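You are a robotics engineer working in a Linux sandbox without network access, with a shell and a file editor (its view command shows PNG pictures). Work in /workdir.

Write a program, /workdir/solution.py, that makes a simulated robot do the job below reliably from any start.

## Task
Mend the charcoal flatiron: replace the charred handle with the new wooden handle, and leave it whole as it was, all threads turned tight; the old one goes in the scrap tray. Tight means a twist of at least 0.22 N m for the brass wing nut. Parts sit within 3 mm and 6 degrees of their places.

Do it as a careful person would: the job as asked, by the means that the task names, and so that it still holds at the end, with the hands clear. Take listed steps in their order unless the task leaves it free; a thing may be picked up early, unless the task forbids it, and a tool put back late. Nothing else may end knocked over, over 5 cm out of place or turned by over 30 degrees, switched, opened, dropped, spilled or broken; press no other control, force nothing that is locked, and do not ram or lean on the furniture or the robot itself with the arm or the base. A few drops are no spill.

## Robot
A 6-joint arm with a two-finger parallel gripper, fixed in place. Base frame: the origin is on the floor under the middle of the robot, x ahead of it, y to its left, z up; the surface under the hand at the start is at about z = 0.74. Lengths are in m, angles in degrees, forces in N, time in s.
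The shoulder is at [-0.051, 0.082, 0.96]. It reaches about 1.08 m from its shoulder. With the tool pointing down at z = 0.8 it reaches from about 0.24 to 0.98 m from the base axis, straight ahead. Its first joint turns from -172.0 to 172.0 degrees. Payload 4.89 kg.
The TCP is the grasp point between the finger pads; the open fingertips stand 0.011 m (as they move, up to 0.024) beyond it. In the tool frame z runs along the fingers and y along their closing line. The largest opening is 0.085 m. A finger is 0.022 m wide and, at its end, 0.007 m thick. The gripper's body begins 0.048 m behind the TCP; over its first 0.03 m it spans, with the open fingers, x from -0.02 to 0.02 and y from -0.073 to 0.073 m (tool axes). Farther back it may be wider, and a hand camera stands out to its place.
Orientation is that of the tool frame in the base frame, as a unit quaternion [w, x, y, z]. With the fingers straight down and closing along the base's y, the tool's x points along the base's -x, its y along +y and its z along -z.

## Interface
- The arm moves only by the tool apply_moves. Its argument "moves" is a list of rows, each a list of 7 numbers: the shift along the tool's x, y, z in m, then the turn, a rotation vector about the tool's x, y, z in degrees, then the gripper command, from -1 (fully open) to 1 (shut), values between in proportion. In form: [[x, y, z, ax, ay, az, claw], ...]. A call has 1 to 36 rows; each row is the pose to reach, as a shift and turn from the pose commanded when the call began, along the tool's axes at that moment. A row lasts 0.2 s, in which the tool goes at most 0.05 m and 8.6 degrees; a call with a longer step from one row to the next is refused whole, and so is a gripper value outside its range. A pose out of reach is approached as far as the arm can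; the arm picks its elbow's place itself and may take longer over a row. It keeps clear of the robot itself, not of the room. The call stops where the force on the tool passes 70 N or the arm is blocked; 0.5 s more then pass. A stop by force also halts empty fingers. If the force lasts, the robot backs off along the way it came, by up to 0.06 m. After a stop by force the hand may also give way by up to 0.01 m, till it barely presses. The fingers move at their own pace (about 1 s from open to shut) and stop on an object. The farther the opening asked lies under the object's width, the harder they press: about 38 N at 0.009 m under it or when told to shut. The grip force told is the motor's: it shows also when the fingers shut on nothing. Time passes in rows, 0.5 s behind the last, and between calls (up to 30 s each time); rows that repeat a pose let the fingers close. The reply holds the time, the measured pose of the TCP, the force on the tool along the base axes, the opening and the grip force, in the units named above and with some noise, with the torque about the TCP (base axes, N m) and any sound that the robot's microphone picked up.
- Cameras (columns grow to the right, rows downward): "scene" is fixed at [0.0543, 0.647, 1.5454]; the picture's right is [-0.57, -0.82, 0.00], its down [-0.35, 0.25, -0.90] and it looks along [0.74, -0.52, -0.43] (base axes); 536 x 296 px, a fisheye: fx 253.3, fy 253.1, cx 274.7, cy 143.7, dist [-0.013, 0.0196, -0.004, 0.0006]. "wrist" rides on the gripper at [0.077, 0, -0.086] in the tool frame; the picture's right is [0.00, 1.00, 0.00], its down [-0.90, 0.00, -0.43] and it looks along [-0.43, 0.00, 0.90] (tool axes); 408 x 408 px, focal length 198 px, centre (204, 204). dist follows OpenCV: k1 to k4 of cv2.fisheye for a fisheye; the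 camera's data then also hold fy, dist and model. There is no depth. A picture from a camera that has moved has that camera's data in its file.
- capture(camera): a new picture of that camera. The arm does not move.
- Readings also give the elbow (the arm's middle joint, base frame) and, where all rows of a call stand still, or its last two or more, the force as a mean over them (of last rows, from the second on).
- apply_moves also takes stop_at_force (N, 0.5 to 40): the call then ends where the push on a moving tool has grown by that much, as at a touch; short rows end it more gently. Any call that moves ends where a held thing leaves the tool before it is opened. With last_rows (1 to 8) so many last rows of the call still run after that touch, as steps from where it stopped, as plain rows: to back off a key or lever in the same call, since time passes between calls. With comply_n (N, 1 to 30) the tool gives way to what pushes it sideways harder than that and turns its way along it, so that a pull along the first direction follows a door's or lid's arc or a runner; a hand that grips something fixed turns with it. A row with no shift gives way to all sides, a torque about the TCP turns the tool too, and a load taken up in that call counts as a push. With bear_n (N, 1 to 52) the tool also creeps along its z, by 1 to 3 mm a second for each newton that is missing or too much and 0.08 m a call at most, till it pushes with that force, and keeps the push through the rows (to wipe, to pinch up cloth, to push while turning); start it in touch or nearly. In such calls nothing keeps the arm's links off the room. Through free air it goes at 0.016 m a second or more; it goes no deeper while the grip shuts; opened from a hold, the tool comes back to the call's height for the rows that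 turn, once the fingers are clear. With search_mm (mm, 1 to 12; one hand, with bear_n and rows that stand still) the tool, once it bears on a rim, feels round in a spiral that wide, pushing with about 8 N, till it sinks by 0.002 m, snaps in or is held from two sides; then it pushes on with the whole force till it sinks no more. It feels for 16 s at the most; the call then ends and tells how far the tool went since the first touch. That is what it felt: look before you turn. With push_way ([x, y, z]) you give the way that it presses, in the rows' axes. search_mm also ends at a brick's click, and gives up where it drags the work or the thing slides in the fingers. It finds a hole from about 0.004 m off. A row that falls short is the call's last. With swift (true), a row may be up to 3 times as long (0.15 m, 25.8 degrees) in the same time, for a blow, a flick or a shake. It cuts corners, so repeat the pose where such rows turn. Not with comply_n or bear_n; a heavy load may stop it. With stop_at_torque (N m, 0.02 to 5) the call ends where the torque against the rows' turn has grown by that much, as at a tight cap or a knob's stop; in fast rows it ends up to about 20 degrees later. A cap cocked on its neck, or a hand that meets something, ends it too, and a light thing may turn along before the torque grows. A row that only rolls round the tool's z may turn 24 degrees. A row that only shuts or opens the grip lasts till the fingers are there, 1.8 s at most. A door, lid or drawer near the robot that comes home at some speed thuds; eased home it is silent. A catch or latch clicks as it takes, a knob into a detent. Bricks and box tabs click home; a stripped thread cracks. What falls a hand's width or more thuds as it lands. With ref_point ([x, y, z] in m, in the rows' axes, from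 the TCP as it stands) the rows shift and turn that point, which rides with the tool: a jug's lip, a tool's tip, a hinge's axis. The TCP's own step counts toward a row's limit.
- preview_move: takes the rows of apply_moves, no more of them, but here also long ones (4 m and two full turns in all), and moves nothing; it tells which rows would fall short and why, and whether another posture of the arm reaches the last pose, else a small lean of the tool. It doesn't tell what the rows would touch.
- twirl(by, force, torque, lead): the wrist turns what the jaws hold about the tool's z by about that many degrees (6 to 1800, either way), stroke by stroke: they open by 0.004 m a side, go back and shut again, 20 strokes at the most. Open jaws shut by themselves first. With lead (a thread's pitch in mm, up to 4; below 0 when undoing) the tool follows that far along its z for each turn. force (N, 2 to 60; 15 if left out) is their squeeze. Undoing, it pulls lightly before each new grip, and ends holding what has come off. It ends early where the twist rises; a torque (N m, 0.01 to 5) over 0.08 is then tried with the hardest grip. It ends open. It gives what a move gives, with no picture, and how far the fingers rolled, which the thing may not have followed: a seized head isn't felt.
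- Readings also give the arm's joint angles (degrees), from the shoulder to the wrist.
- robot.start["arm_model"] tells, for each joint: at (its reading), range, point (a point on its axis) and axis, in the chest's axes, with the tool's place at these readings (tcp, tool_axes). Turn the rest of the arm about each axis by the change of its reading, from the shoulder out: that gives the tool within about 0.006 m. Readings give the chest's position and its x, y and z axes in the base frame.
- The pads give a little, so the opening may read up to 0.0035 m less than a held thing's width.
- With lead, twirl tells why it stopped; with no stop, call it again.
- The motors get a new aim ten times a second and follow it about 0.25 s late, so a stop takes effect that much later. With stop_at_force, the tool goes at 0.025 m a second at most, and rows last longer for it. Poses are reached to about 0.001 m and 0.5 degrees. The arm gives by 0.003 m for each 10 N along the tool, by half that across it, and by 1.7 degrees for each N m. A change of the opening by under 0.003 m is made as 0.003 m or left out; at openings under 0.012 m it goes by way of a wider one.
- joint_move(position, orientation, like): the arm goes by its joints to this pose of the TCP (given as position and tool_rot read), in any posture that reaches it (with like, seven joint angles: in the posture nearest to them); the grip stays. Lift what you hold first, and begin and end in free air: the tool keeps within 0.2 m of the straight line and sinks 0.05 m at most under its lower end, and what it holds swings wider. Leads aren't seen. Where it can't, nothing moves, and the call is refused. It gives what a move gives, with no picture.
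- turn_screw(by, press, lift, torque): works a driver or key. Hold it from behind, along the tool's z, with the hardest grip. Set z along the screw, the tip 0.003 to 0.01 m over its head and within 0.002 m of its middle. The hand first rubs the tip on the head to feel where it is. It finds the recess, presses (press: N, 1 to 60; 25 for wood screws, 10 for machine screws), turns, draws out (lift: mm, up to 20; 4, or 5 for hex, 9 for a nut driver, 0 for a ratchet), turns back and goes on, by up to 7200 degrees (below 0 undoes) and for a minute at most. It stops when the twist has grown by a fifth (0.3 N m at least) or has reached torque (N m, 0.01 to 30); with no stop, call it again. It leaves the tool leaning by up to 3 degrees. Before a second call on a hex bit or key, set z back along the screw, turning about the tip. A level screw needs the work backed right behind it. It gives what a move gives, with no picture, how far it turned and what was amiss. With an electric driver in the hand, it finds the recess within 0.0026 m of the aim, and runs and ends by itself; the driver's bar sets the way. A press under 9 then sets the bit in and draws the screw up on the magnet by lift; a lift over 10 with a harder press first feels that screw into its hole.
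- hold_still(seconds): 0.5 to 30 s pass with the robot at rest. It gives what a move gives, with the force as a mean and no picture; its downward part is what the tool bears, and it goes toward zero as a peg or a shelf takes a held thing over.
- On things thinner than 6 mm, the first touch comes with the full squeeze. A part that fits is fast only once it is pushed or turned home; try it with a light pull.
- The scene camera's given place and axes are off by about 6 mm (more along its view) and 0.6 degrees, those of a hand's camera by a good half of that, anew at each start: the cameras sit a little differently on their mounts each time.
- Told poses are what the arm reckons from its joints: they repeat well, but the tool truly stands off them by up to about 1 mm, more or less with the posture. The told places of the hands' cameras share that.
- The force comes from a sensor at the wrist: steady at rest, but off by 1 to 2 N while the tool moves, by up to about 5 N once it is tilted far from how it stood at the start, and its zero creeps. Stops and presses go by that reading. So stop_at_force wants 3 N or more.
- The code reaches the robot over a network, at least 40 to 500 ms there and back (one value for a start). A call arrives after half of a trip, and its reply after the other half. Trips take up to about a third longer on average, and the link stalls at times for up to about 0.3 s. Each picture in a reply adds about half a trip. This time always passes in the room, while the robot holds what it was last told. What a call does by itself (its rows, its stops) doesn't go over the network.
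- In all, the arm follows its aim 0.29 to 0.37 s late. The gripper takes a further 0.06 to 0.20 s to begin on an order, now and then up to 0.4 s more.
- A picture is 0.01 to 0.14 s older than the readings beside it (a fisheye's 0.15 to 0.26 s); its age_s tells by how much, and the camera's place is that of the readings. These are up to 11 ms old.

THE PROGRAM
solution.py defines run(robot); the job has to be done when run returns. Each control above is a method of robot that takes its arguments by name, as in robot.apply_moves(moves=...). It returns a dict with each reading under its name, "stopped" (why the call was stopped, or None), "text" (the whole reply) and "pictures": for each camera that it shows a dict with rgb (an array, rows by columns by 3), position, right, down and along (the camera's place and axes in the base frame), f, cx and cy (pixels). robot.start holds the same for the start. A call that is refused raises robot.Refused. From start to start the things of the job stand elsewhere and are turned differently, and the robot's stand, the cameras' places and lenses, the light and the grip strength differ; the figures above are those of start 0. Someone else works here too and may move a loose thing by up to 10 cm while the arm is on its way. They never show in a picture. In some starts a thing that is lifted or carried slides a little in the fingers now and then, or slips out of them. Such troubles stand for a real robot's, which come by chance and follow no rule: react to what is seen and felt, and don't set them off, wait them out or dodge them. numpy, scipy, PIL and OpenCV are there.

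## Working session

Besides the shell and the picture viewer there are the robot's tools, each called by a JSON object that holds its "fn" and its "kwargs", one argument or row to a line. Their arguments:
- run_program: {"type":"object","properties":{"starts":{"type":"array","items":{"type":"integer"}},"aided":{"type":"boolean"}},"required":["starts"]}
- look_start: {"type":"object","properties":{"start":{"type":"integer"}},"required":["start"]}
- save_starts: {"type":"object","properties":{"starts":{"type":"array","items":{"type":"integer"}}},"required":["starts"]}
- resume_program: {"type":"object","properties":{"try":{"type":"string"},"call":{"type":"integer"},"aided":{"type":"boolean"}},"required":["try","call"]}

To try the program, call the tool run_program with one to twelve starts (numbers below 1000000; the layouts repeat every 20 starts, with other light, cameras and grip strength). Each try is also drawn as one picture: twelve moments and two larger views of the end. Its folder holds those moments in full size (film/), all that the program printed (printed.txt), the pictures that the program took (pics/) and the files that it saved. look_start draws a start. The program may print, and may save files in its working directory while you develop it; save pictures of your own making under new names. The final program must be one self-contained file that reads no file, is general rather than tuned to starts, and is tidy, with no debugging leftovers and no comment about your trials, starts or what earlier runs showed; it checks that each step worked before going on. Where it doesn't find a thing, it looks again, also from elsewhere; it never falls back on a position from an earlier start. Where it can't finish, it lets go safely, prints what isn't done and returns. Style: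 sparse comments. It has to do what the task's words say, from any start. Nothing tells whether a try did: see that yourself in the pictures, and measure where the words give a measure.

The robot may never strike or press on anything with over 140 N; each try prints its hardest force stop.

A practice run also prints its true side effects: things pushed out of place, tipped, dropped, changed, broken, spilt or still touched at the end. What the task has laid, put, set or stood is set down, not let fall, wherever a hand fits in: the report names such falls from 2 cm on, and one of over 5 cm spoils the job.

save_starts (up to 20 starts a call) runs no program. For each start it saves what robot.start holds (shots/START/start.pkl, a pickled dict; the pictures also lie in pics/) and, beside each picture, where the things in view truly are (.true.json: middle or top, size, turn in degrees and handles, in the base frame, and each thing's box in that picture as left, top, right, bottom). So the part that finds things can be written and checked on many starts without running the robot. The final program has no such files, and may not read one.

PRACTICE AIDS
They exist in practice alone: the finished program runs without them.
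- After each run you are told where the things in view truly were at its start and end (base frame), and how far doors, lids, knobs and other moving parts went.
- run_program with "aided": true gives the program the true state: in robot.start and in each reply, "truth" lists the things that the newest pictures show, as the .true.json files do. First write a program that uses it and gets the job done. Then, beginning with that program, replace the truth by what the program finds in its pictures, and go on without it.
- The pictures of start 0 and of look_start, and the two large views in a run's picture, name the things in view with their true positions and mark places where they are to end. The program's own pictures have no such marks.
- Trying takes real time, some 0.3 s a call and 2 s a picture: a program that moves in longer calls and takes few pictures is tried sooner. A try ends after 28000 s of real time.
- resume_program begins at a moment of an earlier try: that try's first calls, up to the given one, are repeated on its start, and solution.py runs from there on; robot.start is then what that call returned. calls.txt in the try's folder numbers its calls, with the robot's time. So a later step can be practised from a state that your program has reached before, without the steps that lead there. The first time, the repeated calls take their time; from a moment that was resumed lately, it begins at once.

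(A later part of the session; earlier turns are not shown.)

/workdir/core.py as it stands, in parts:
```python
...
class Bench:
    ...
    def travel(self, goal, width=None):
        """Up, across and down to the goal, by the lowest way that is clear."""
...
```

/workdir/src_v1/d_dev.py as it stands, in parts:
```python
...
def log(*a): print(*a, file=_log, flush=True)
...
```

```bash
cd /workdir && cat > lg.sh <<'E'
#!/bin/bash
# lg.sh run from to [width]: condensed log
sed -E 's/<lambda>\.//; s/\.look_from//; s/\.overviews//; s/\.overview//; s/ \| tray.*//; s/; the commanded pose is now the measured one//; s/\.travel(\.move)?\.follow//; s/\.follow//; s/\.move//; s/ M-?0\.0[0-9]? / /; s/  +/ /g; s/\[ /[/g; s/[a-z_]+\.([a-z_]+\.[a-z_]+ p\[)/\1/g; s/[a-z_]+\.([a-z_]+\.[a-z_]+ p\[)/\1/g' runs/$1/log.txt | grep -n "" | sed -n "$2,$3p" | grep -v "work board\|iron flatiron\|SHOT.*survey" | grep -E "${5:-.}" | cut -c1-${4:-150}
E
cat > fits.sh <<'E'
#!/bin/bash
# results of examinations
grep -n -A1 "SHOT.*examine_handle" runs/$1/log.txt | grep " fit " | sed -E 's/ +/ /g; s/fit (new|charred) handle//' | cut -c1-120
E
chmod +x fits.sh; for s in 1 4 9 12 15; do echo == $s; ./fits.sh 015_start$s | head -${N:-9}; done
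```

```text
== 1
36-  p[ 143.2 -736.2 751.1] y-45.0 t1.2 s0.93 TRUE d[ 0. -0.4 -0.6] y-45.0 t0
63-  p[ 180.3 -596.4 751.4] y-69.5 t1.3 s0.93 TRUE d[ 0.1 -0.5 -0.3] y111.0 t0
85-  p[ 238.4 -872.9 739.5] y-23.1 t1.6 s0.76 TRUE d[ 0.5 -0.7 -0.2] y157.0 t0
113-  p[ 233.9 -590.7 751.4] y-127.8 t2.2 s0.92 TRUE d[-0.4 -0.5 -0.3] y52.0 t0
141-  p[ 189.2 -634.9 772. ] y-165.0 t179.9 s0.93 TRUE d[-0.8 0.1 -0.3] y15.0 t180
174-  p[ 181.1 -545.9 831.8] y-94.9 t90.2 s0.71 TRUE d[ 0.1 0.1 -1.2] y-101.0 t90
194-  p[ 180.9 -545.8 831.6] y-55.2 t90.2 s0.71 TRUE d[-0.3 0.3 -1.4] y-101.0 t90
214-  p[ 180.7 -545.8 831.8] y-58.2 t90.2 s0.68 TRUE d[-0.4 0.2 -1.2] y-101.0 t90
234-  p[ 181. -545.8 831.7] y-80.3 t90.2 s0.72 TRUE d[-0.1 0.2 -1.3] y-101.0 t90
== 4
35-  p[144.4 591.7 750.3] y-178.4 t0.3 s0.90 TRUE d[-0.6 -0.3 -1.4] y1.0 t0
58-  p[194.4 568.4 770.9] y-177.8 t177.6 s0.95 TRUE d[-0.6 -0. -1.4] y2.0 t180
90-  p[120.2 536.4 831.4] y-123.0 t90.1 s0.60 TRUE d[ 0.3 -0.6 -1.7] y64.0 t90
103-  p[118.5 546.3 780.3] y-106.3 t88.1 s0.31 TRUE d[ -3.7 -3.4 -52.3] y64.0 t90
135-  p[120.5 536.5 831.7] y159.3 t90.1 s0.58 TRUE d[ 0.5 -0.5 -1.3] y64.0 t90
148-  p[118.7 546.5 778.9] y-101.2 t88.0 s0.30 TRUE d[ -3.6 -3.4 -53.8] y64.0 t90
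180-  p[120.2 536.5 831.4] y-130.6 t90.1 s0.62 TRUE d[ 0.2 -0.5 -1.6] y64.0 t90
193-  p[120.1 537.1 785. ] y-66.8 t90.1 s0.20 TRUE d[ 0.3 -0.1 -48. ] y64.0 t90
225-  p[120.2 536.5 831.7] y-172.9 t90.1 s0.59 TRUE d[ 0.2 -0.5 -1.3] y64.0 t90
== 9
34-  p[ 30.3 737.3 751.6] y-42.5 t2.4 s0.85 TRUE d[-0. -0. -0.1] y137.0 t0
59-  p[142.7 680.5 751.6] y-61.1 t1.0 s0.79 TRUE d[-0.5 -0.6 -0.1] y-61.0 t0
86-  p[186.8 755.9 783.8] y-101.4 t83.4 s0.50 TRUE d[-19.4 -14.1 23. ] y-120.0 t180
92-  p[225.6 825.3 948.8] y-133.6 t11.9 s0.29 TRUE d[ 10.5 60.3 196.8] y-120.0 t180
103-  p[215.7 766.8 772.2] y-120.0 t176.1 s0.89 TRUE d[ 0.3 -0.6 -0.1] y-120.0 t180
133-  p[101.9 658.5 772.1] y-89.9 t179.3 s0.90 TRUE d[-0.2 -0.5 -0.2] y-90.0 t180
165-  p[109. 617.7 831.9] y83.2 t90.3 s0.70 TRUE d[ 1. 0.6 -1.1] y81.0 t90
186-  p[108.9 617.4 832.2] y104.6 t90.2 s0.66 TRUE d[ 0.7 0.3 -0.8] y81.0 t90
195-  p[106.2 614.6 790.3] y43.4 t95.8 s0.23 TRUE d[ -4.9 -5.1 -43.7] y81.0 t90
== 12
35-  p[189.6 608.7 751.4] y-43.8 t1.4 s0.92 TRUE d[ 0.4 0.5 -0.3] y-44.0 t0
58-  p[281.3 589.2 751.3] y-179.9 t0.1 s0.89 TRUE d[ 0.3 0.2 -0.4] y0.0 t0
81-  p[258.9 607.1 751.7] y-94.7 t1.1 s0.96 TRUE d[ 0.1 0.1 -0. ] y-95.0 t0
109-  p[307.6 709.6 751.4] y-67.5 t0.7 s0.92 TRUE d[ 0.5 -0.4 -0.3] y112.0 t0
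138-  p[429.4 757.5 764.8] y-122.5 t88.3 s0.79 TRUE d[ 0.7 0.1 -0.8] y58.0 t90
170-  p[262.6 611.7 765.3] y-89.4 t90.1 s0.97 TRUE d[ 0.3 0.6 -0.7] y91.0 t90
202-  p[233.7 553.9 832.2] y8.2 t90.2 s0.78 TRUE d[-0.1 -0.2 -0.9] y75.0 t90
235-  p[253.3 545.1 751.3] y-179.9 t1.8 s0.93 TRUE d[ 0.3 0.4 -0.4] y0.0 t0
264-  p[412.7 597. 772. ] y-19.7 t177.4 s0.88 TRUE d[ 0.9 0.5 -0.3] y160.0 t180
== 15
39-  p[599.9 45.2 751.7] y-68.5 t5.7 s0.79 TRUE d[-0.2 -0.4 -0.1] y112.0 t0
65-  p[763.8 219.6 751.8] y75.0 t5.4 s0.72 TRUE d[-0.2 -0.6 0.1] y75.0 t0
88-  p[595.3 67.2 772.2] y-91.1 t179.8 s0.88 TRUE d[-0.7 0.3 -0.1] y89.0 t180
120-  p[565.3 53. 832.1] y-77.9 t90.0 s0.75 TRUE d[-0. -0.2 -0.8] y-12.0 t90
149-  p[619.5 28.7 751.3] y-0.2 t2.1 s0.87 TRUE d[ 0.4 0.1 -0.4] y180.0 t0
173-  p[657.4 16.6 772.1] y-29.9 t179.4 s0.93 TRUE d[ 0.3 -0.5 -0.2] y150.0 t180
204-  p[565.6 53.6 832.1] y165.4 t89.9 s0.77 TRUE d[ 0.3 0.4 -0.9] y168.0 t90
224-  p[565.4 53.6 832.2] y156.1 t89.8 s0.77 TRUE d[ 0.1 0.4 -0.8] y168.0 t90
254-  p[619. 51.1 751.4] y-0.4 t8.8 s0.84 TRUE d[-0. -0.3 -0.4] y0.0 t0
```

```bash
cd /workdir && ls && wc -l src/* && cat build.sh && cat src/a_vision.py
```

```text
aided_old.py
build.sh
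cal0.py
colours.py
core.py
ds.py
dv.py
fits.sh
lg.sh
lib0.py
lib1.py
lid0.py
mock.py
mont.py
my
perview.py
pics
runs
shape_fit.py
shape_lid.py
shapes.py
shots
solution.py
src
src_v1
start0
studs.py
t1.py
t2.py
t3.py
t4.py
t5.py
t_cal.py
t_hue.py
t_post.py
t_spot.py
told.py
vis.py
vis0.py
x_drop.py
  369 src/a_vision.py
  162 src/b_arm.py
  446 src/c_bench.py
  336 src/d_job.py
   64 src/e_dev.py
 1377 total
#!/bin/bash
# usage: build.sh final | dev [extra.py]
cd /workdir
cat src/a_vision.py src/b_arm.py src/c_bench.py src/d_job.py > core.py
if [ "$1" = final ]; then cp core.py solution.py; else
python3 - "$2" <<'P'
import sys
d=open('src/e_dev.py').read()
if sys.argv[1]: d=d.replace('#EXTRA',open(sys.argv[1]).read())
open('solution.py','w').write(open('core.py').read()+d)
P
fi
python3 -c "import ast;ast.parse(open('solution.py').read())"; wc -l core.py
"""Replaces the flatiron's charred handle with the new one, guided by the wrist camera and by touch."""
from contextlib import suppress
from itertools import islice, product

import cv2
import numpy as np
from scipy.spatial.transform import Rotation

MM = 0.001
UP = np.array([0.0, 0.0, 1.0])


class Mishap(Exception):
    """A step went wrong and has to be begun again."""


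# ---------------------------------------------------------------- geometry

def rotation(x, y, z):
    return cv2.Rodrigues(np.radians(np.array([x, y, z], float)))[0]


def rotation_vector(R):
    return np.degrees(Rotation.from_matrix(R).as_rotvec())


def bearing(v):
    return np.degrees(np.arctan2(v[1], v[0]))


def wrap(angle, period=360):
    return (angle + period / 2) % period - period / 2


def at_height(p, z):
    return np.array([p[0], p[1], z])


def apart(p, q):
    return np.hypot(p[0] - q[0], p[1] - q[1])


def ramp(x, zero, one):
    return np.clip((x - zero) / (one - zero), 0, 1)


class Pose:
    def __init__(self, R=np.eye(3), p=(0, 0, 0)):
        self.R, self.p = R, np.array(p, float)

    def __matmul__(self, other):
        return Pose(self.R @ other.R, self.world(other.p))

    def inverse(self):
        return Pose(self.R.T, -self.p @ self.R)

    def world(self, points):
        return np.asarray(points) @ self.R.T + self.p

    def local(self, points):
        return (np.asarray(points) - self.p) @ self.R

    def raised(self, height):
        return Pose(self.R, self.p + height * UP)

    def backed(self, distance):
        return Pose(self.R, self.world([0, 0, -distance]))

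    @property
    def yaw(self):
        return bearing(self.R[:, 0])

    @property
    def tilt(self):
        return np.degrees(np.arccos(np.clip(self.R[2, 2], -1, 1)))


def level(yaw, p=(0, 0, 0)):
    return Pose(rotation(0, 0, yaw), p)


def tool_down(yaw, p=(0, 0, 0), lean=0):
    """The camera looks toward `yaw`; a positive lean raises it."""
    return Pose(rotation(0, 0, yaw) @ rotation(0, 180 + lean, 0), p)


# ---------------------------------------------------------------- the things (sizes in mm)

def box(x0, x1, y, z0, z1):
    return prism([(x0, y), (x1, y)], z0, z1)


def prism(half_outline, z0, z1):
    return np.array([[x, side * y, z] for x, y in half_outline for side in (-1, 1) for z in (z0, z1)], float)


def mirrored(points, x_signs=(-1, 1)):
    return np.vstack([np.array(points, float) * [x, y, 1] for x in x_signs for y in (-1, 1)])


def disc(radius, z):
    a = np.arange(16) * np.pi / 8
    return np.column_stack([radius * np.cos(a), radius * np.sin(a), np.full(16, z)])


def colours(rgb):
    r, g, b = np.moveaxis(rgb, -1, 0)
    return (r - g) / (r + g + 4), (g - b) / (g + b + 4), (r + g + b) / 3


def teal(red, yellow, light):
    return ramp(red, -0.08, -0.14) * ramp(abs(yellow), 0.11, 0.07)


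def brass(red, yellow, light):
    return ramp(yellow, 0.24, 0.36)


def lit_brass(red, yellow, light):
    return ramp(yellow, 0.24, 0.36) * ramp(red, 0.02, 0.07)


def wood(red, yellow, light):
    return ramp(red, 0.06, 0.10) * ramp(yellow, 0.37, 0.29)


def steel(red, yellow, light):
    return ramp(abs(red) + abs(yellow), 0.10, 0.05) * ramp(light, 65, 95)


def charcoal(red, yellow, light):
    return ramp(abs(red) + abs(yellow), 0.17, 0.10) * ramp(light, 95, 75)


class Shape:
    """Convex parts, a test of their colour, and the RGB direction in which their outline stands out."""

    def __init__(self, name, parts, colour=None, hue=(0, 0, 0)):
        self.name, self.colour, self.hue = name, colour, np.float32(hue)
        self.parts = [part * MM for part in parts]
        self.low, self.high = (np.array([end(part, 0) for part in self.parts]) for end in (np.min, np.max))


class Body(Pose):
    def __init__(self, shape, pose):
        super().__init__(pose.R, pose.p)
        self.shape, self.support = shape, 0.0

    def corners(self):
        return self.world(np.vstack(self.shape.parts))

    def distance(self, points):
        q = self.local(points)[..., None, :]
        return np.linalg.norm(q - np.clip(q, self.shape.low, self.shape.high), axis=-1).min(-1)

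    def covers(self, points, margin=0.0):
        return np.all(abs(self.local(points)[..., :2]) < self.shape.high.max(0)[:2] - margin)


# The iron's origin lies midway between the tops of its posts, x toward the nose; other things' lie at their foot.
IRON = Shape('flatiron', [prism([(-87.6, 29.7), (-83.5, 45.5), (-54, 51.3), (-14, 52.4), (26, 48.4), (62, 38),
                                 (95, 20.8), (120.1, 1.5)], -45.2, -43.6), box(-92.5, -88, 23.5, -48, -45)],
             lit_brass, (0.5, 0.5, -1))
FIXTURES = Shape('posts and latch', [box(97, 122, 12, -60, -20)] + [part + [x, 0, 0] for x in (-68, 68) for part in (
    box(-13, 13, 13, -44, -38), box(-9, 9, 9, -44, 16), box(-18, 18, 14, 16, 34))])
HULL = Shape('hull', [box(x0, x1, y, -120, -43.6) for x0, x1, y in (
    (-94, -84, 42), (-84, 30, 53), (30, 50, 48), (50, 66, 42), (66, 82, 36), (82, 98, 28), (98, 121, 19))])
HANDLE_PARTS = [mirrored([(x, y, z) for x, y in ((81.1, 7), (79.7, 9.7), (77, 11)) for z in (0.2, 15.3)]),
                mirrored([(43, 10, 0), (41.6, 14.05, 4.5), (43, 14.05, 14.2), (43, 13.2, 17.7), (43.7, 10.5, 20.6),
                          (48.2, 11, 15.3), (48.9, 11, 0.2)])]
OLD = Shape('charred handle', HANDLE_PARTS, charcoal, (0, -1, 0))
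NEW = Shape('new handle', HANDLE_PARTS, wood, (1, -1.3, 0.5))
WING = [(6, 2, 2.7), (14.6, 2, 6.7), (17.7, 2, 13), (17.2, 2, 15.5), (13.4, 2, 17.7), (6, 2, 8.4)]
NUT = Shape('wing nut', [np.vstack([disc(8, 0), disc(6.35, 10.1)]), mirrored(WING, [1]), mirrored(WING, [-1])],
            brass, (0.2, 0.2, -1))
TRAY = Shape('scrap tray', [box(-60, 60, 110, 20, 24)], steel)
TRAY_WALLS = Shape('walls', [box(x - 3, x + 3, 111, 0, 24) for x in (-58, 58)]
                   + [box(-60, 60, 3, 0, 24) + [0, y, 0] for y in (-108, 108)])
BOARD = Shape('work board', [box(-318.1, 318.1, 128.3, 0, 0)], teal, (-1, 0.3, 0.7))

TABLE_GUESS = 0.74
BOARD_THICKNESS, POST_HEIGHT, LID_DROP, TRAY_FLOOR = 0.012, 0.120, 0.0436, 0.004
STUDS, STUD_HEIGHT = (-0.068, 0.068), 0.023
HANDLE_END, HANDLE_TOP, HANDLE_WIDTH, HANDLE_HALF_LENGTH = 0.016, 0.0208, 0.028, 0.081
HANDLE_CORE = np.array([0, 0, HANDLE_TOP / 2])
PITCH, THREAD_TURNS = 0.001, 6


# ---------------------------------------------------------------- vision

def hull_order(px):
    return cv2.convexHull(px.astype(np.float32), returnPoints=False)[:, 0]


def edge_normals(polygon):
    edge = np.roll(polygon, -1, 0) - polygon
    length = np.linalg.norm(edge, axis=1) + 1e-9
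    return edge[:, ::-1] * [1, -1] / length[:, None], length


def outside(px, polygon):
    normals, _ = edge_normals(polygon)
    return (px @ normals.T - np.sum(normals * polygon, 1)).max(1)


class View:
    """A wrist picture, white-balanced on the board. `eye` is the camera's pose in the tool frame."""

    def __init__(self, picture, tool, opening, eye):
        self.tool, self.eye = tool, eye
        self.f, self.centre = picture['f'], np.array([picture['cx'], picture['cy']]) - 0.5
        self.rgb = picture['rgb'].astype(np.float32)
        board = self.rgb[teal(*colours(cv2.blur(self.rgb, (5, 5)))) > 0.9]
        if len(board) > 1000:
            self.rgb *= np.float32([66, 100, 102.5]) / np.median(board, 0)
        gap = [0, opening / MM / 2, 0]
        finger = [box(-11, 11, 4, -12, 25) + gap + [0, 4, 0], box(-18, 18, 20, -48, -8) + gap + [0, 20, 0]]
        hand = [part * [1, side, 1] for part in finger for side in (-1, 1)] + [box(-20, 20, 110, -70, -48)]
        self.screens = self.polygons(Body(Shape('hand', hand), tool))

    def project(self, points):
        q = (self.tool @ self.eye).local(points)
        return self.centre + self.f * q[:, :2] / np.maximum(q[:, 2:], 0.005)

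    def cast(self, px, z):
        camera = self.tool @ self.eye
        rays = np.column_stack([(px - self.centre) / self.f, np.ones(len(px))]) @ camera.R.T
        return camera.p + rays * (z - camera.p[2]) / np.minimum(rays[:, 2:], -0.05)

    def polygons(self, body):
        return [px[hull_order(px)] for px in (self.project(body.world(part)) for part in body.shape.parts)]

    def masked(self, image, hidden_by):
        image, hidden = np.float32(image), np.zeros(image.shape, np.uint8)
        for polygon in self.screens + [polygon for body in hidden_by for polygon in self.polygons(body)]:
            cv2.fillConvexPoly(hidden, np.int32(np.clip(polygon, -9999, 9999)), 1)
        return image * (1 - cv2.dilate(hidden, np.ones((5, 5))))

    def likeness(self, colour, hidden_by=()):
        return self.masked(colour(*colours(cv2.GaussianBlur(self.rgb, (0, 0), 0.8))), hidden_by)

    def sample(self, image, points):
        px = self.project(points.reshape(-1, 3)).astype(np.float32).reshape(*points.shape[:2], 2)
        return cv2.remap(image, px[..., 0], px[..., 1], cv2.INTER_LINEAR)

    def spots(self, shape, near, span, least, hidden_by=()):
        """Rough level poses within `span` (x, y) of `near` where the shape's footprint has its colour, best first."""
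        size = max(np.linalg.norm(part[:, :2], axis=1).max() for part in shape.parts)
        cell, heights = min(size / 14, 0.003), shape.parts[0][:, 2]
        x, y = np.meshgrid(*(np.arange(-half - size, half + size, cell) for half in span))
        plane = near.world(np.stack([x, y, 0 * x + (2 * heights.max() + heights.min()) / 3], -1))
        plan = self.sample(self.likeness(shape.colour, hidden_by), plane)
        half, score, yaws = int(size / cell) + 6, np.zeros_like(plan), np.zeros_like(plan)
        for yaw in range(0, 360 if shape is IRON else 180, 5):
            footprint = np.zeros((2 * half + 1, 2 * half + 1), np.float32)
            for part in shape.parts:
                px = level(yaw).world(part)[:, :2] / cell + half
                cv2.fillConvexPoly(footprint, np.int32(16 * px[hull_order(px)]), 1, shift=4)
            rim = cv2.dilate(footprint, np.ones((11, 11))) - cv2.dilate(footprint, np.ones((3, 3)))
            match = cv2.filter2D(plan, -1, footprint / footprint.sum() - rim / rim.sum())
            yaws[match > score] = yaw
            score = np.maximum(score, match)
        score[(abs(x) > span[0]) | (abs(y) > span[1])] = 0
        for _ in range(6):
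            i = np.unravel_index(score.argmax(), score.shape)
            if score[i] > least:
                yield Body(shape, near @ level(yaws[i], [x[i], y[i], 0]))
            score[np.hypot(x - x[i], y - y[i]) < 1.4 * size] = 0

    def outline(self, body, screens):
        """Points on the body's visible outline, in its own frame, with their outward normals in the picture."""
        polygons, points, normals = self.polygons(body), [], []
        for k, part in enumerate(body.shape.parts):
            corners = part[hull_order(self.project(body.world(part)))]
            normal, length = edge_normals(polygons[k])
            run = np.r_[0, np.cumsum(length)]
            s = np.linspace(0, run[-1], int(np.clip(run[-1] / 2, 12, 400)))[1:-1]
            j = np.searchsorted(run, s) - 1
            t = ((s - run[j]) / length[j])[:, None]
            on_edge = corners[j] * (1 - t) + np.roll(corners, -1, 0)[j] * t
            px = self.project(body.world(on_edge))
            seen = np.all((px > 4) & (px < np.array(self.rgb.shape[1::-1]) - 5), 1)
            for other in polygons[:k] + polygons[k + 1:]:
                seen &= outside(px, other) > -0.3
            for screen in screens:
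                seen &= outside(px, screen) > 2
            points.append(on_edge[seen])
            normals.append(normal[j][seen])
        return np.vstack(points), np.vstack(normals)

    def edges(self, px, normals, hue, reach):
        """Where the hue falls most steeply along each normal, and how steeply."""
        s = np.arange(-reach - 1, reach + 1.1, 0.5)
        profile, image = 0, self.rgb @ hue
        for side in (-1, 0, 1):
            at = np.float32((px + side * normals[:, ::-1] * [1, -1])[:, None] + s[:, None] * normals[:, None])
            profile += cv2.remap(image, at[..., 0], at[..., 1], cv2.INTER_LINEAR, None, cv2.BORDER_REPLICATE) / 3
        fall, s = profile[:, :-4] + profile[:, 1:-3] - profile[:, 3:-1] - profile[:, 4:], s[2:-2]
        i = np.clip(np.argmax(fall * (1 - 0.3 * (s / reach) ** 2), 1), 1, len(s) - 2)
        a, b, c = (fall[np.arange(len(px)), i + k] for k in (-1, 0, 1))
        offset = s[i] + 0.5 * np.clip(0.5 * (a - c) / np.minimum(a - 2 * b + c, -1e-3), -1, 1)
        return px + offset[:, None] * normals, b


def fit(views, bodies, slack, reaches=(7, 4, 2.5, 2)):
    """Moves bodies till their outlines lie on the pictures' edges; `support` is the share that then does.

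    `bodies` run from front to back. `slack` holds, for those that may move (the camera may be one), the
    likely error along and about their own axes, in mm and degrees.
    """
    start = {body: Pose(body.R, body.p) for body in slack}
    x = np.zeros(6 * len(slack))

    def misfit(x, marks):
        for body, d in zip(slack, x.reshape(-1, 6)):
            d = d * slack[body]
            body.R, body.p = start[body].R @ rotation(*d[3:]), start[body].world(d[:3] * MM)
        return np.concatenate([[]] + [np.sum((view.project(body.world(points)) - found) * normals, 1)
                                      for view, body, points, normals, found in marks])

    for reach in reaches:
        marks, expected = [], dict.fromkeys(slack, 5)
        for view in views:
            screens = list(view.screens)
            for body in bodies:
                points, normals = view.outline(body, screens) if body in slack else ([], [])
                if len(points):
                    found, strength = view.edges(view.project(body.world(points)), normals, body.shape.hue, reach)
                    clear = strength > 14
                    marks.append((view, body, points[clear], normals[clear], found[clear]))
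                    expected[body] += len(points)
                screens += view.polygons(body)
        for _ in range(4):
            r = misfit(x, marks)
            J = np.column_stack([(misfit(x + 0.01 * e, marks) - r) / 0.01 for e in np.eye(len(x))])
            weighted = J.T / (1 + (5 * r / reach) ** 2)
            x -= np.linalg.solve(weighted @ J + np.eye(len(x)), weighted @ r + x)
        misfit(x, marks)
    for body in slack:
        body.support = np.sum(abs(misfit(x, [mark for mark in marks if mark[1] is body])) < 0.7) / expected[body]


def best_fit(views, shape, guesses, slack, hidden_by=(), reaches=(7, 4, 2.5, 2)):
    bodies = [Body(shape, guess) for guess in guesses]
    for body in bodies:
        fit(views, [*hidden_by, body], {body: slack}, reaches)
    return max(bodies, key=lambda body: body.support, default=Body(shape, Pose()))


def trace_handle(views, handle, hidden_by):
    """Shifts and turns a handle till its middle line has its colour in all views, from end to end and no farther."""
    images = [cv2.GaussianBlur(view.likeness(handle.shape.colour, hidden_by), (0, 0), 3) for view in views]
    along, random = np.linspace(-1.35, 1.35, 37), np.random.default_rng(0)
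    weights = np.where(abs(along) < 1, 1, -2)
    mean, spread = np.r_[handle.world(HANDLE_CORE), handle.R[:, 0]], np.diag([0.025] * 3 + [0.3] * 3) ** 2
    for _ in range(14):
        lines = random.multivariate_normal(mean, spread, 3000)
        lines[:, 3:] /= np.linalg.norm(lines[:, 3:], axis=1)[:, None]
        points = lines[:, None, :3] + HANDLE_HALF_LENGTH * along[:, None] * lines[:, None, 3:]
        score = sum(view.sample(image, points) @ weights for view, image in zip(views, images))
        best = lines[np.argsort(-score)[:80]]
        mean, spread = best.mean(0), 1.5 * np.cov(best.T)
    R = Rotation.align_vectors([mean[3:]], [handle.R[:, 0]])[0].as_matrix() @ handle.R
    return Pose(R, mean[:3] - R @ HANDLE_CORE)


def rolled(handle, angle):
    R = rotation(angle, 0, 0)
    return handle @ Pose(R, HANDLE_CORE - R @ HANDLE_CORE)
```

```bash
cd /workdir && cat src/b_arm.py
```

```text
# ---------------------------------------------------------------- the arm

SHUT, PINCH, WIDE, WIDER, FULL = 0.0, 0.026, 0.047, 0.056, 0.085
FINGERTIP, PADS = 0.024, np.array([0, 0, 0.015])
ROLL_LIMIT = 168


def jaw(width):
    return float(np.clip(1 - 2 * width / FULL, -1, 1))


def roll_steps(start, end):
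    return np.linspace(start, end, int(abs(end - start) / 23) + 2)[1:]


def between(a, b, step=0.04, extra_turn=0, bow=np.zeros(3)):
    """The poses from a to b, a row apart, on a line that bends out by `bow`."""
    turn = wrap(b.yaw - a.yaw) + extra_turn
    rest = rotation_vector(a.R.T @ rotation(0, 0, -turn) @ b.R)
    length = np.linalg.norm(b.p - a.p) + np.pi * np.linalg.norm(bow)
    n = int(max(length / step, (abs(turn) + np.linalg.norm(rest)) / 8.2)) + 1
    for t in np.arange(1, n + 1) / n:
        yield Pose(rotation(0, 0, t * turn) @ a.R @ rotation(*t * rest),
                   a.p + t * (b.p - a.p) + np.sin(np.pi * t) * bow)


def hand_balls(width):
    """Rows of x, y, z and radius that fill the fingers, the gripper and its camera."""
    half = width / MM / 2
    tip = FINGERTIP / MM - 13 * ((half - 6) / 36.5) ** 2
    finger = [(half + 4, tip - 5, 5), (half + 4, tip - 18, 5), (half + 6, tip - 31, 7), (half + 18, tip - 46, 12),
              (half / 2 + 42, -55, 13), (57, -78, 14), (20, -66, 16)]
    body = [(0, 0, -105, 40), (0, 0, -150, 42), (0, 0, -195, 45), (0, 0, -242, 58), (77, 0, -92, 28), (45, 0, -115, 25)]
    return np.array([(x, side * y, z, r) for y, z, r in finger for x in (-6, 6) for side in (-1, 1)] + body) * MM


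class Arm:
    """Keeps track of the commanded pose (`aim`), which the rows of each call start from."""

    def __init__(self, robot):
        self.robot, self.reading = robot, robot.start
        self.aim, self.width, self.zero = self.tool, FULL, np.zeros(3)
        self.shoulder = np.add(robot.start['chest position'], robot.start['arm_model']['point'][0])
        picture = robot.start['pictures']['wrist']
        axes = Rotation.from_matrix(np.column_stack([picture[key] for key in ('right', 'down', 'along')]))
        self.eye = self.tool.inverse() @ Pose(axes.as_matrix(), picture['position'])

    @property
    def tool(self):
        w, x, y, z = self.reading['tool_rot']
        return Pose(Rotation.from_quat([x, y, z, w]).as_matrix(), self.reading['position'])

    @property
    def force(self):
        return self.reading.get('mean force', self.reading['contact_force']) - self.zero

    @property
    def twist(self):
        return self.reading['moment'][2]

    @property
    def wrist(self):
        return self.reading['joint angles'][-1]

    @property
    def opening(self):
        return self.reading['opening']

    @property
    def gripping(self):
        return self.reading['grip_force'] > 10 and self.opening > 0.003

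    def tare(self):
        self.zero = self.zero + self.force

    def posture(self, pose):
        """The places of the first wrist joint and of the forearm's end, and the last joint's angle."""
        z = pose.R[:, 2]
        wrist = pose.p - 0.242 * z - self.shoulder
        swing = bearing(wrist) - np.degrees(np.arcsin(0.1333 / max(np.hypot(*wrist[:2]), 0.14)))
        across = level(swing).R[:, 1]
        link = np.cross(z, across) / np.linalg.norm(np.cross(z, across))
        angle = np.degrees(np.arctan2(z @ np.cross(pose.R[:, 0], link), -link @ pose.R[:, 0]))
        joint = self.shoulder + wrist - 0.0997 * link
        return joint, joint - 0.1333 * across, angle

    def roll_at(self, pose):
        return self.posture(pose)[2]

    def reaches(self, pose, spare=0.004, spare_roll=6):
        _, end, angle = self.posture(pose)
        return np.linalg.norm(end - self.shoulder) < 0.807 - spare and abs(angle) < ROLL_LIMIT + 4 - spare_roll

    def balls(self, pose, width):
        balls = hand_balls(width)
        return np.vstack([pose.world(balls[:, :3]), self.posture(pose)[:2]]), np.r_[balls[:, 3], 0.065, 0.065]

    def run(self, rows, **options):
        """Returns why a call with options was stopped, if it was."""
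        self.reading = self.robot.apply_moves(moves=[[*map(float, row[:6]), jaw(row[6])] for row in rows], **options)
        *last, self.width = rows[-1]
        shift, stopped = np.array(last[:3], float), self.reading['stopped']
        if not stopped:
            self.aim = self.aim @ Pose(rotation(*last[3:]), shift)
        elif "row's line" in self.reading['text'] and shift @ shift > MM ** 2:
            done = shift @ self.aim.local(self.tool.p) / (shift @ shift)
            self.aim = self.aim @ Pose(rotation(*done * np.array(last[3:])), done * shift)
        else:
            self.aim = self.tool
        if stopped and not options:
            raise Mishap(stopped)
        return stopped

    def follow(self, path, width=None, **options):
        width, start = self.width if width is None else width, self.aim
        for part in np.array_split(path, (len(path) + 19) // 20):
            steps = [self.aim.inverse() @ pose for pose in part]
            if stopped := self.run([[*step.p, *rotation_vector(step.R), width] for step in steps], **options):
                return stopped
        if np.linalg.norm(self.aim.p - start.p) > 0.03 and not options:
            error = self.aim.inverse() @ self.tool
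            if np.linalg.norm(error.p) > 0.006:
                self.aim = self.tool
                raise Mishap('the arm fell short')
            self.aim = self.aim @ Pose(rotation(*rotation_vector(error.R) / 4), error.p / 4)

    def move(self, pose, width=None, step=0.04, settle=0, **options):
        return self.follow([*between(self.aim, pose, step)] + [pose] * settle, width, **options)

    def roll(self, angle, settle=0):
        self.run([[0, 0, 0, 0, 0, a, self.width] for a in [*roll_steps(0, angle)] + [angle] * settle])

    def jaws(self, width):
        self.run([[0, 0, 0, 0, 0, 0, width]] * 3)

    def bear(self, force, limit):
        """Steps down till the tool bears this force, or up if it is a pull; False if it doesn't within the limit."""
        for _ in range(round(limit / (1.5 * MM))):
            if self.force[2] / force > 1:
                break
            self.move(self.aim.raised(-np.sign(force) * 1.5 * MM), settle=3)
        return self.force[2] / force > 1

    def touch(self, depth, force=2.5, step=1.5 * MM):
        """Lowers the tool by at most `depth`, till it bears on something."""
        goal, held = self.aim.raised(-depth), self.gripping
        for _ in range(5):
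            self.move(goal, step=step, settle=2, stop_at_force=force + 1.5)
            if held and not self.gripping:
                raise Mishap('the held thing slipped out')
            if self.bear(force, 4.5 * MM):
                return True
            if self.aim.p[2] < goal.p[2] + MM:
                break
        return False

    def look(self):
        self.reading = self.robot.hold_still(seconds=0.5)
        picture = self.robot.capture(camera='wrist')['pictures']['wrist']
        return View(picture, self.tool, self.opening, self.eye)
```

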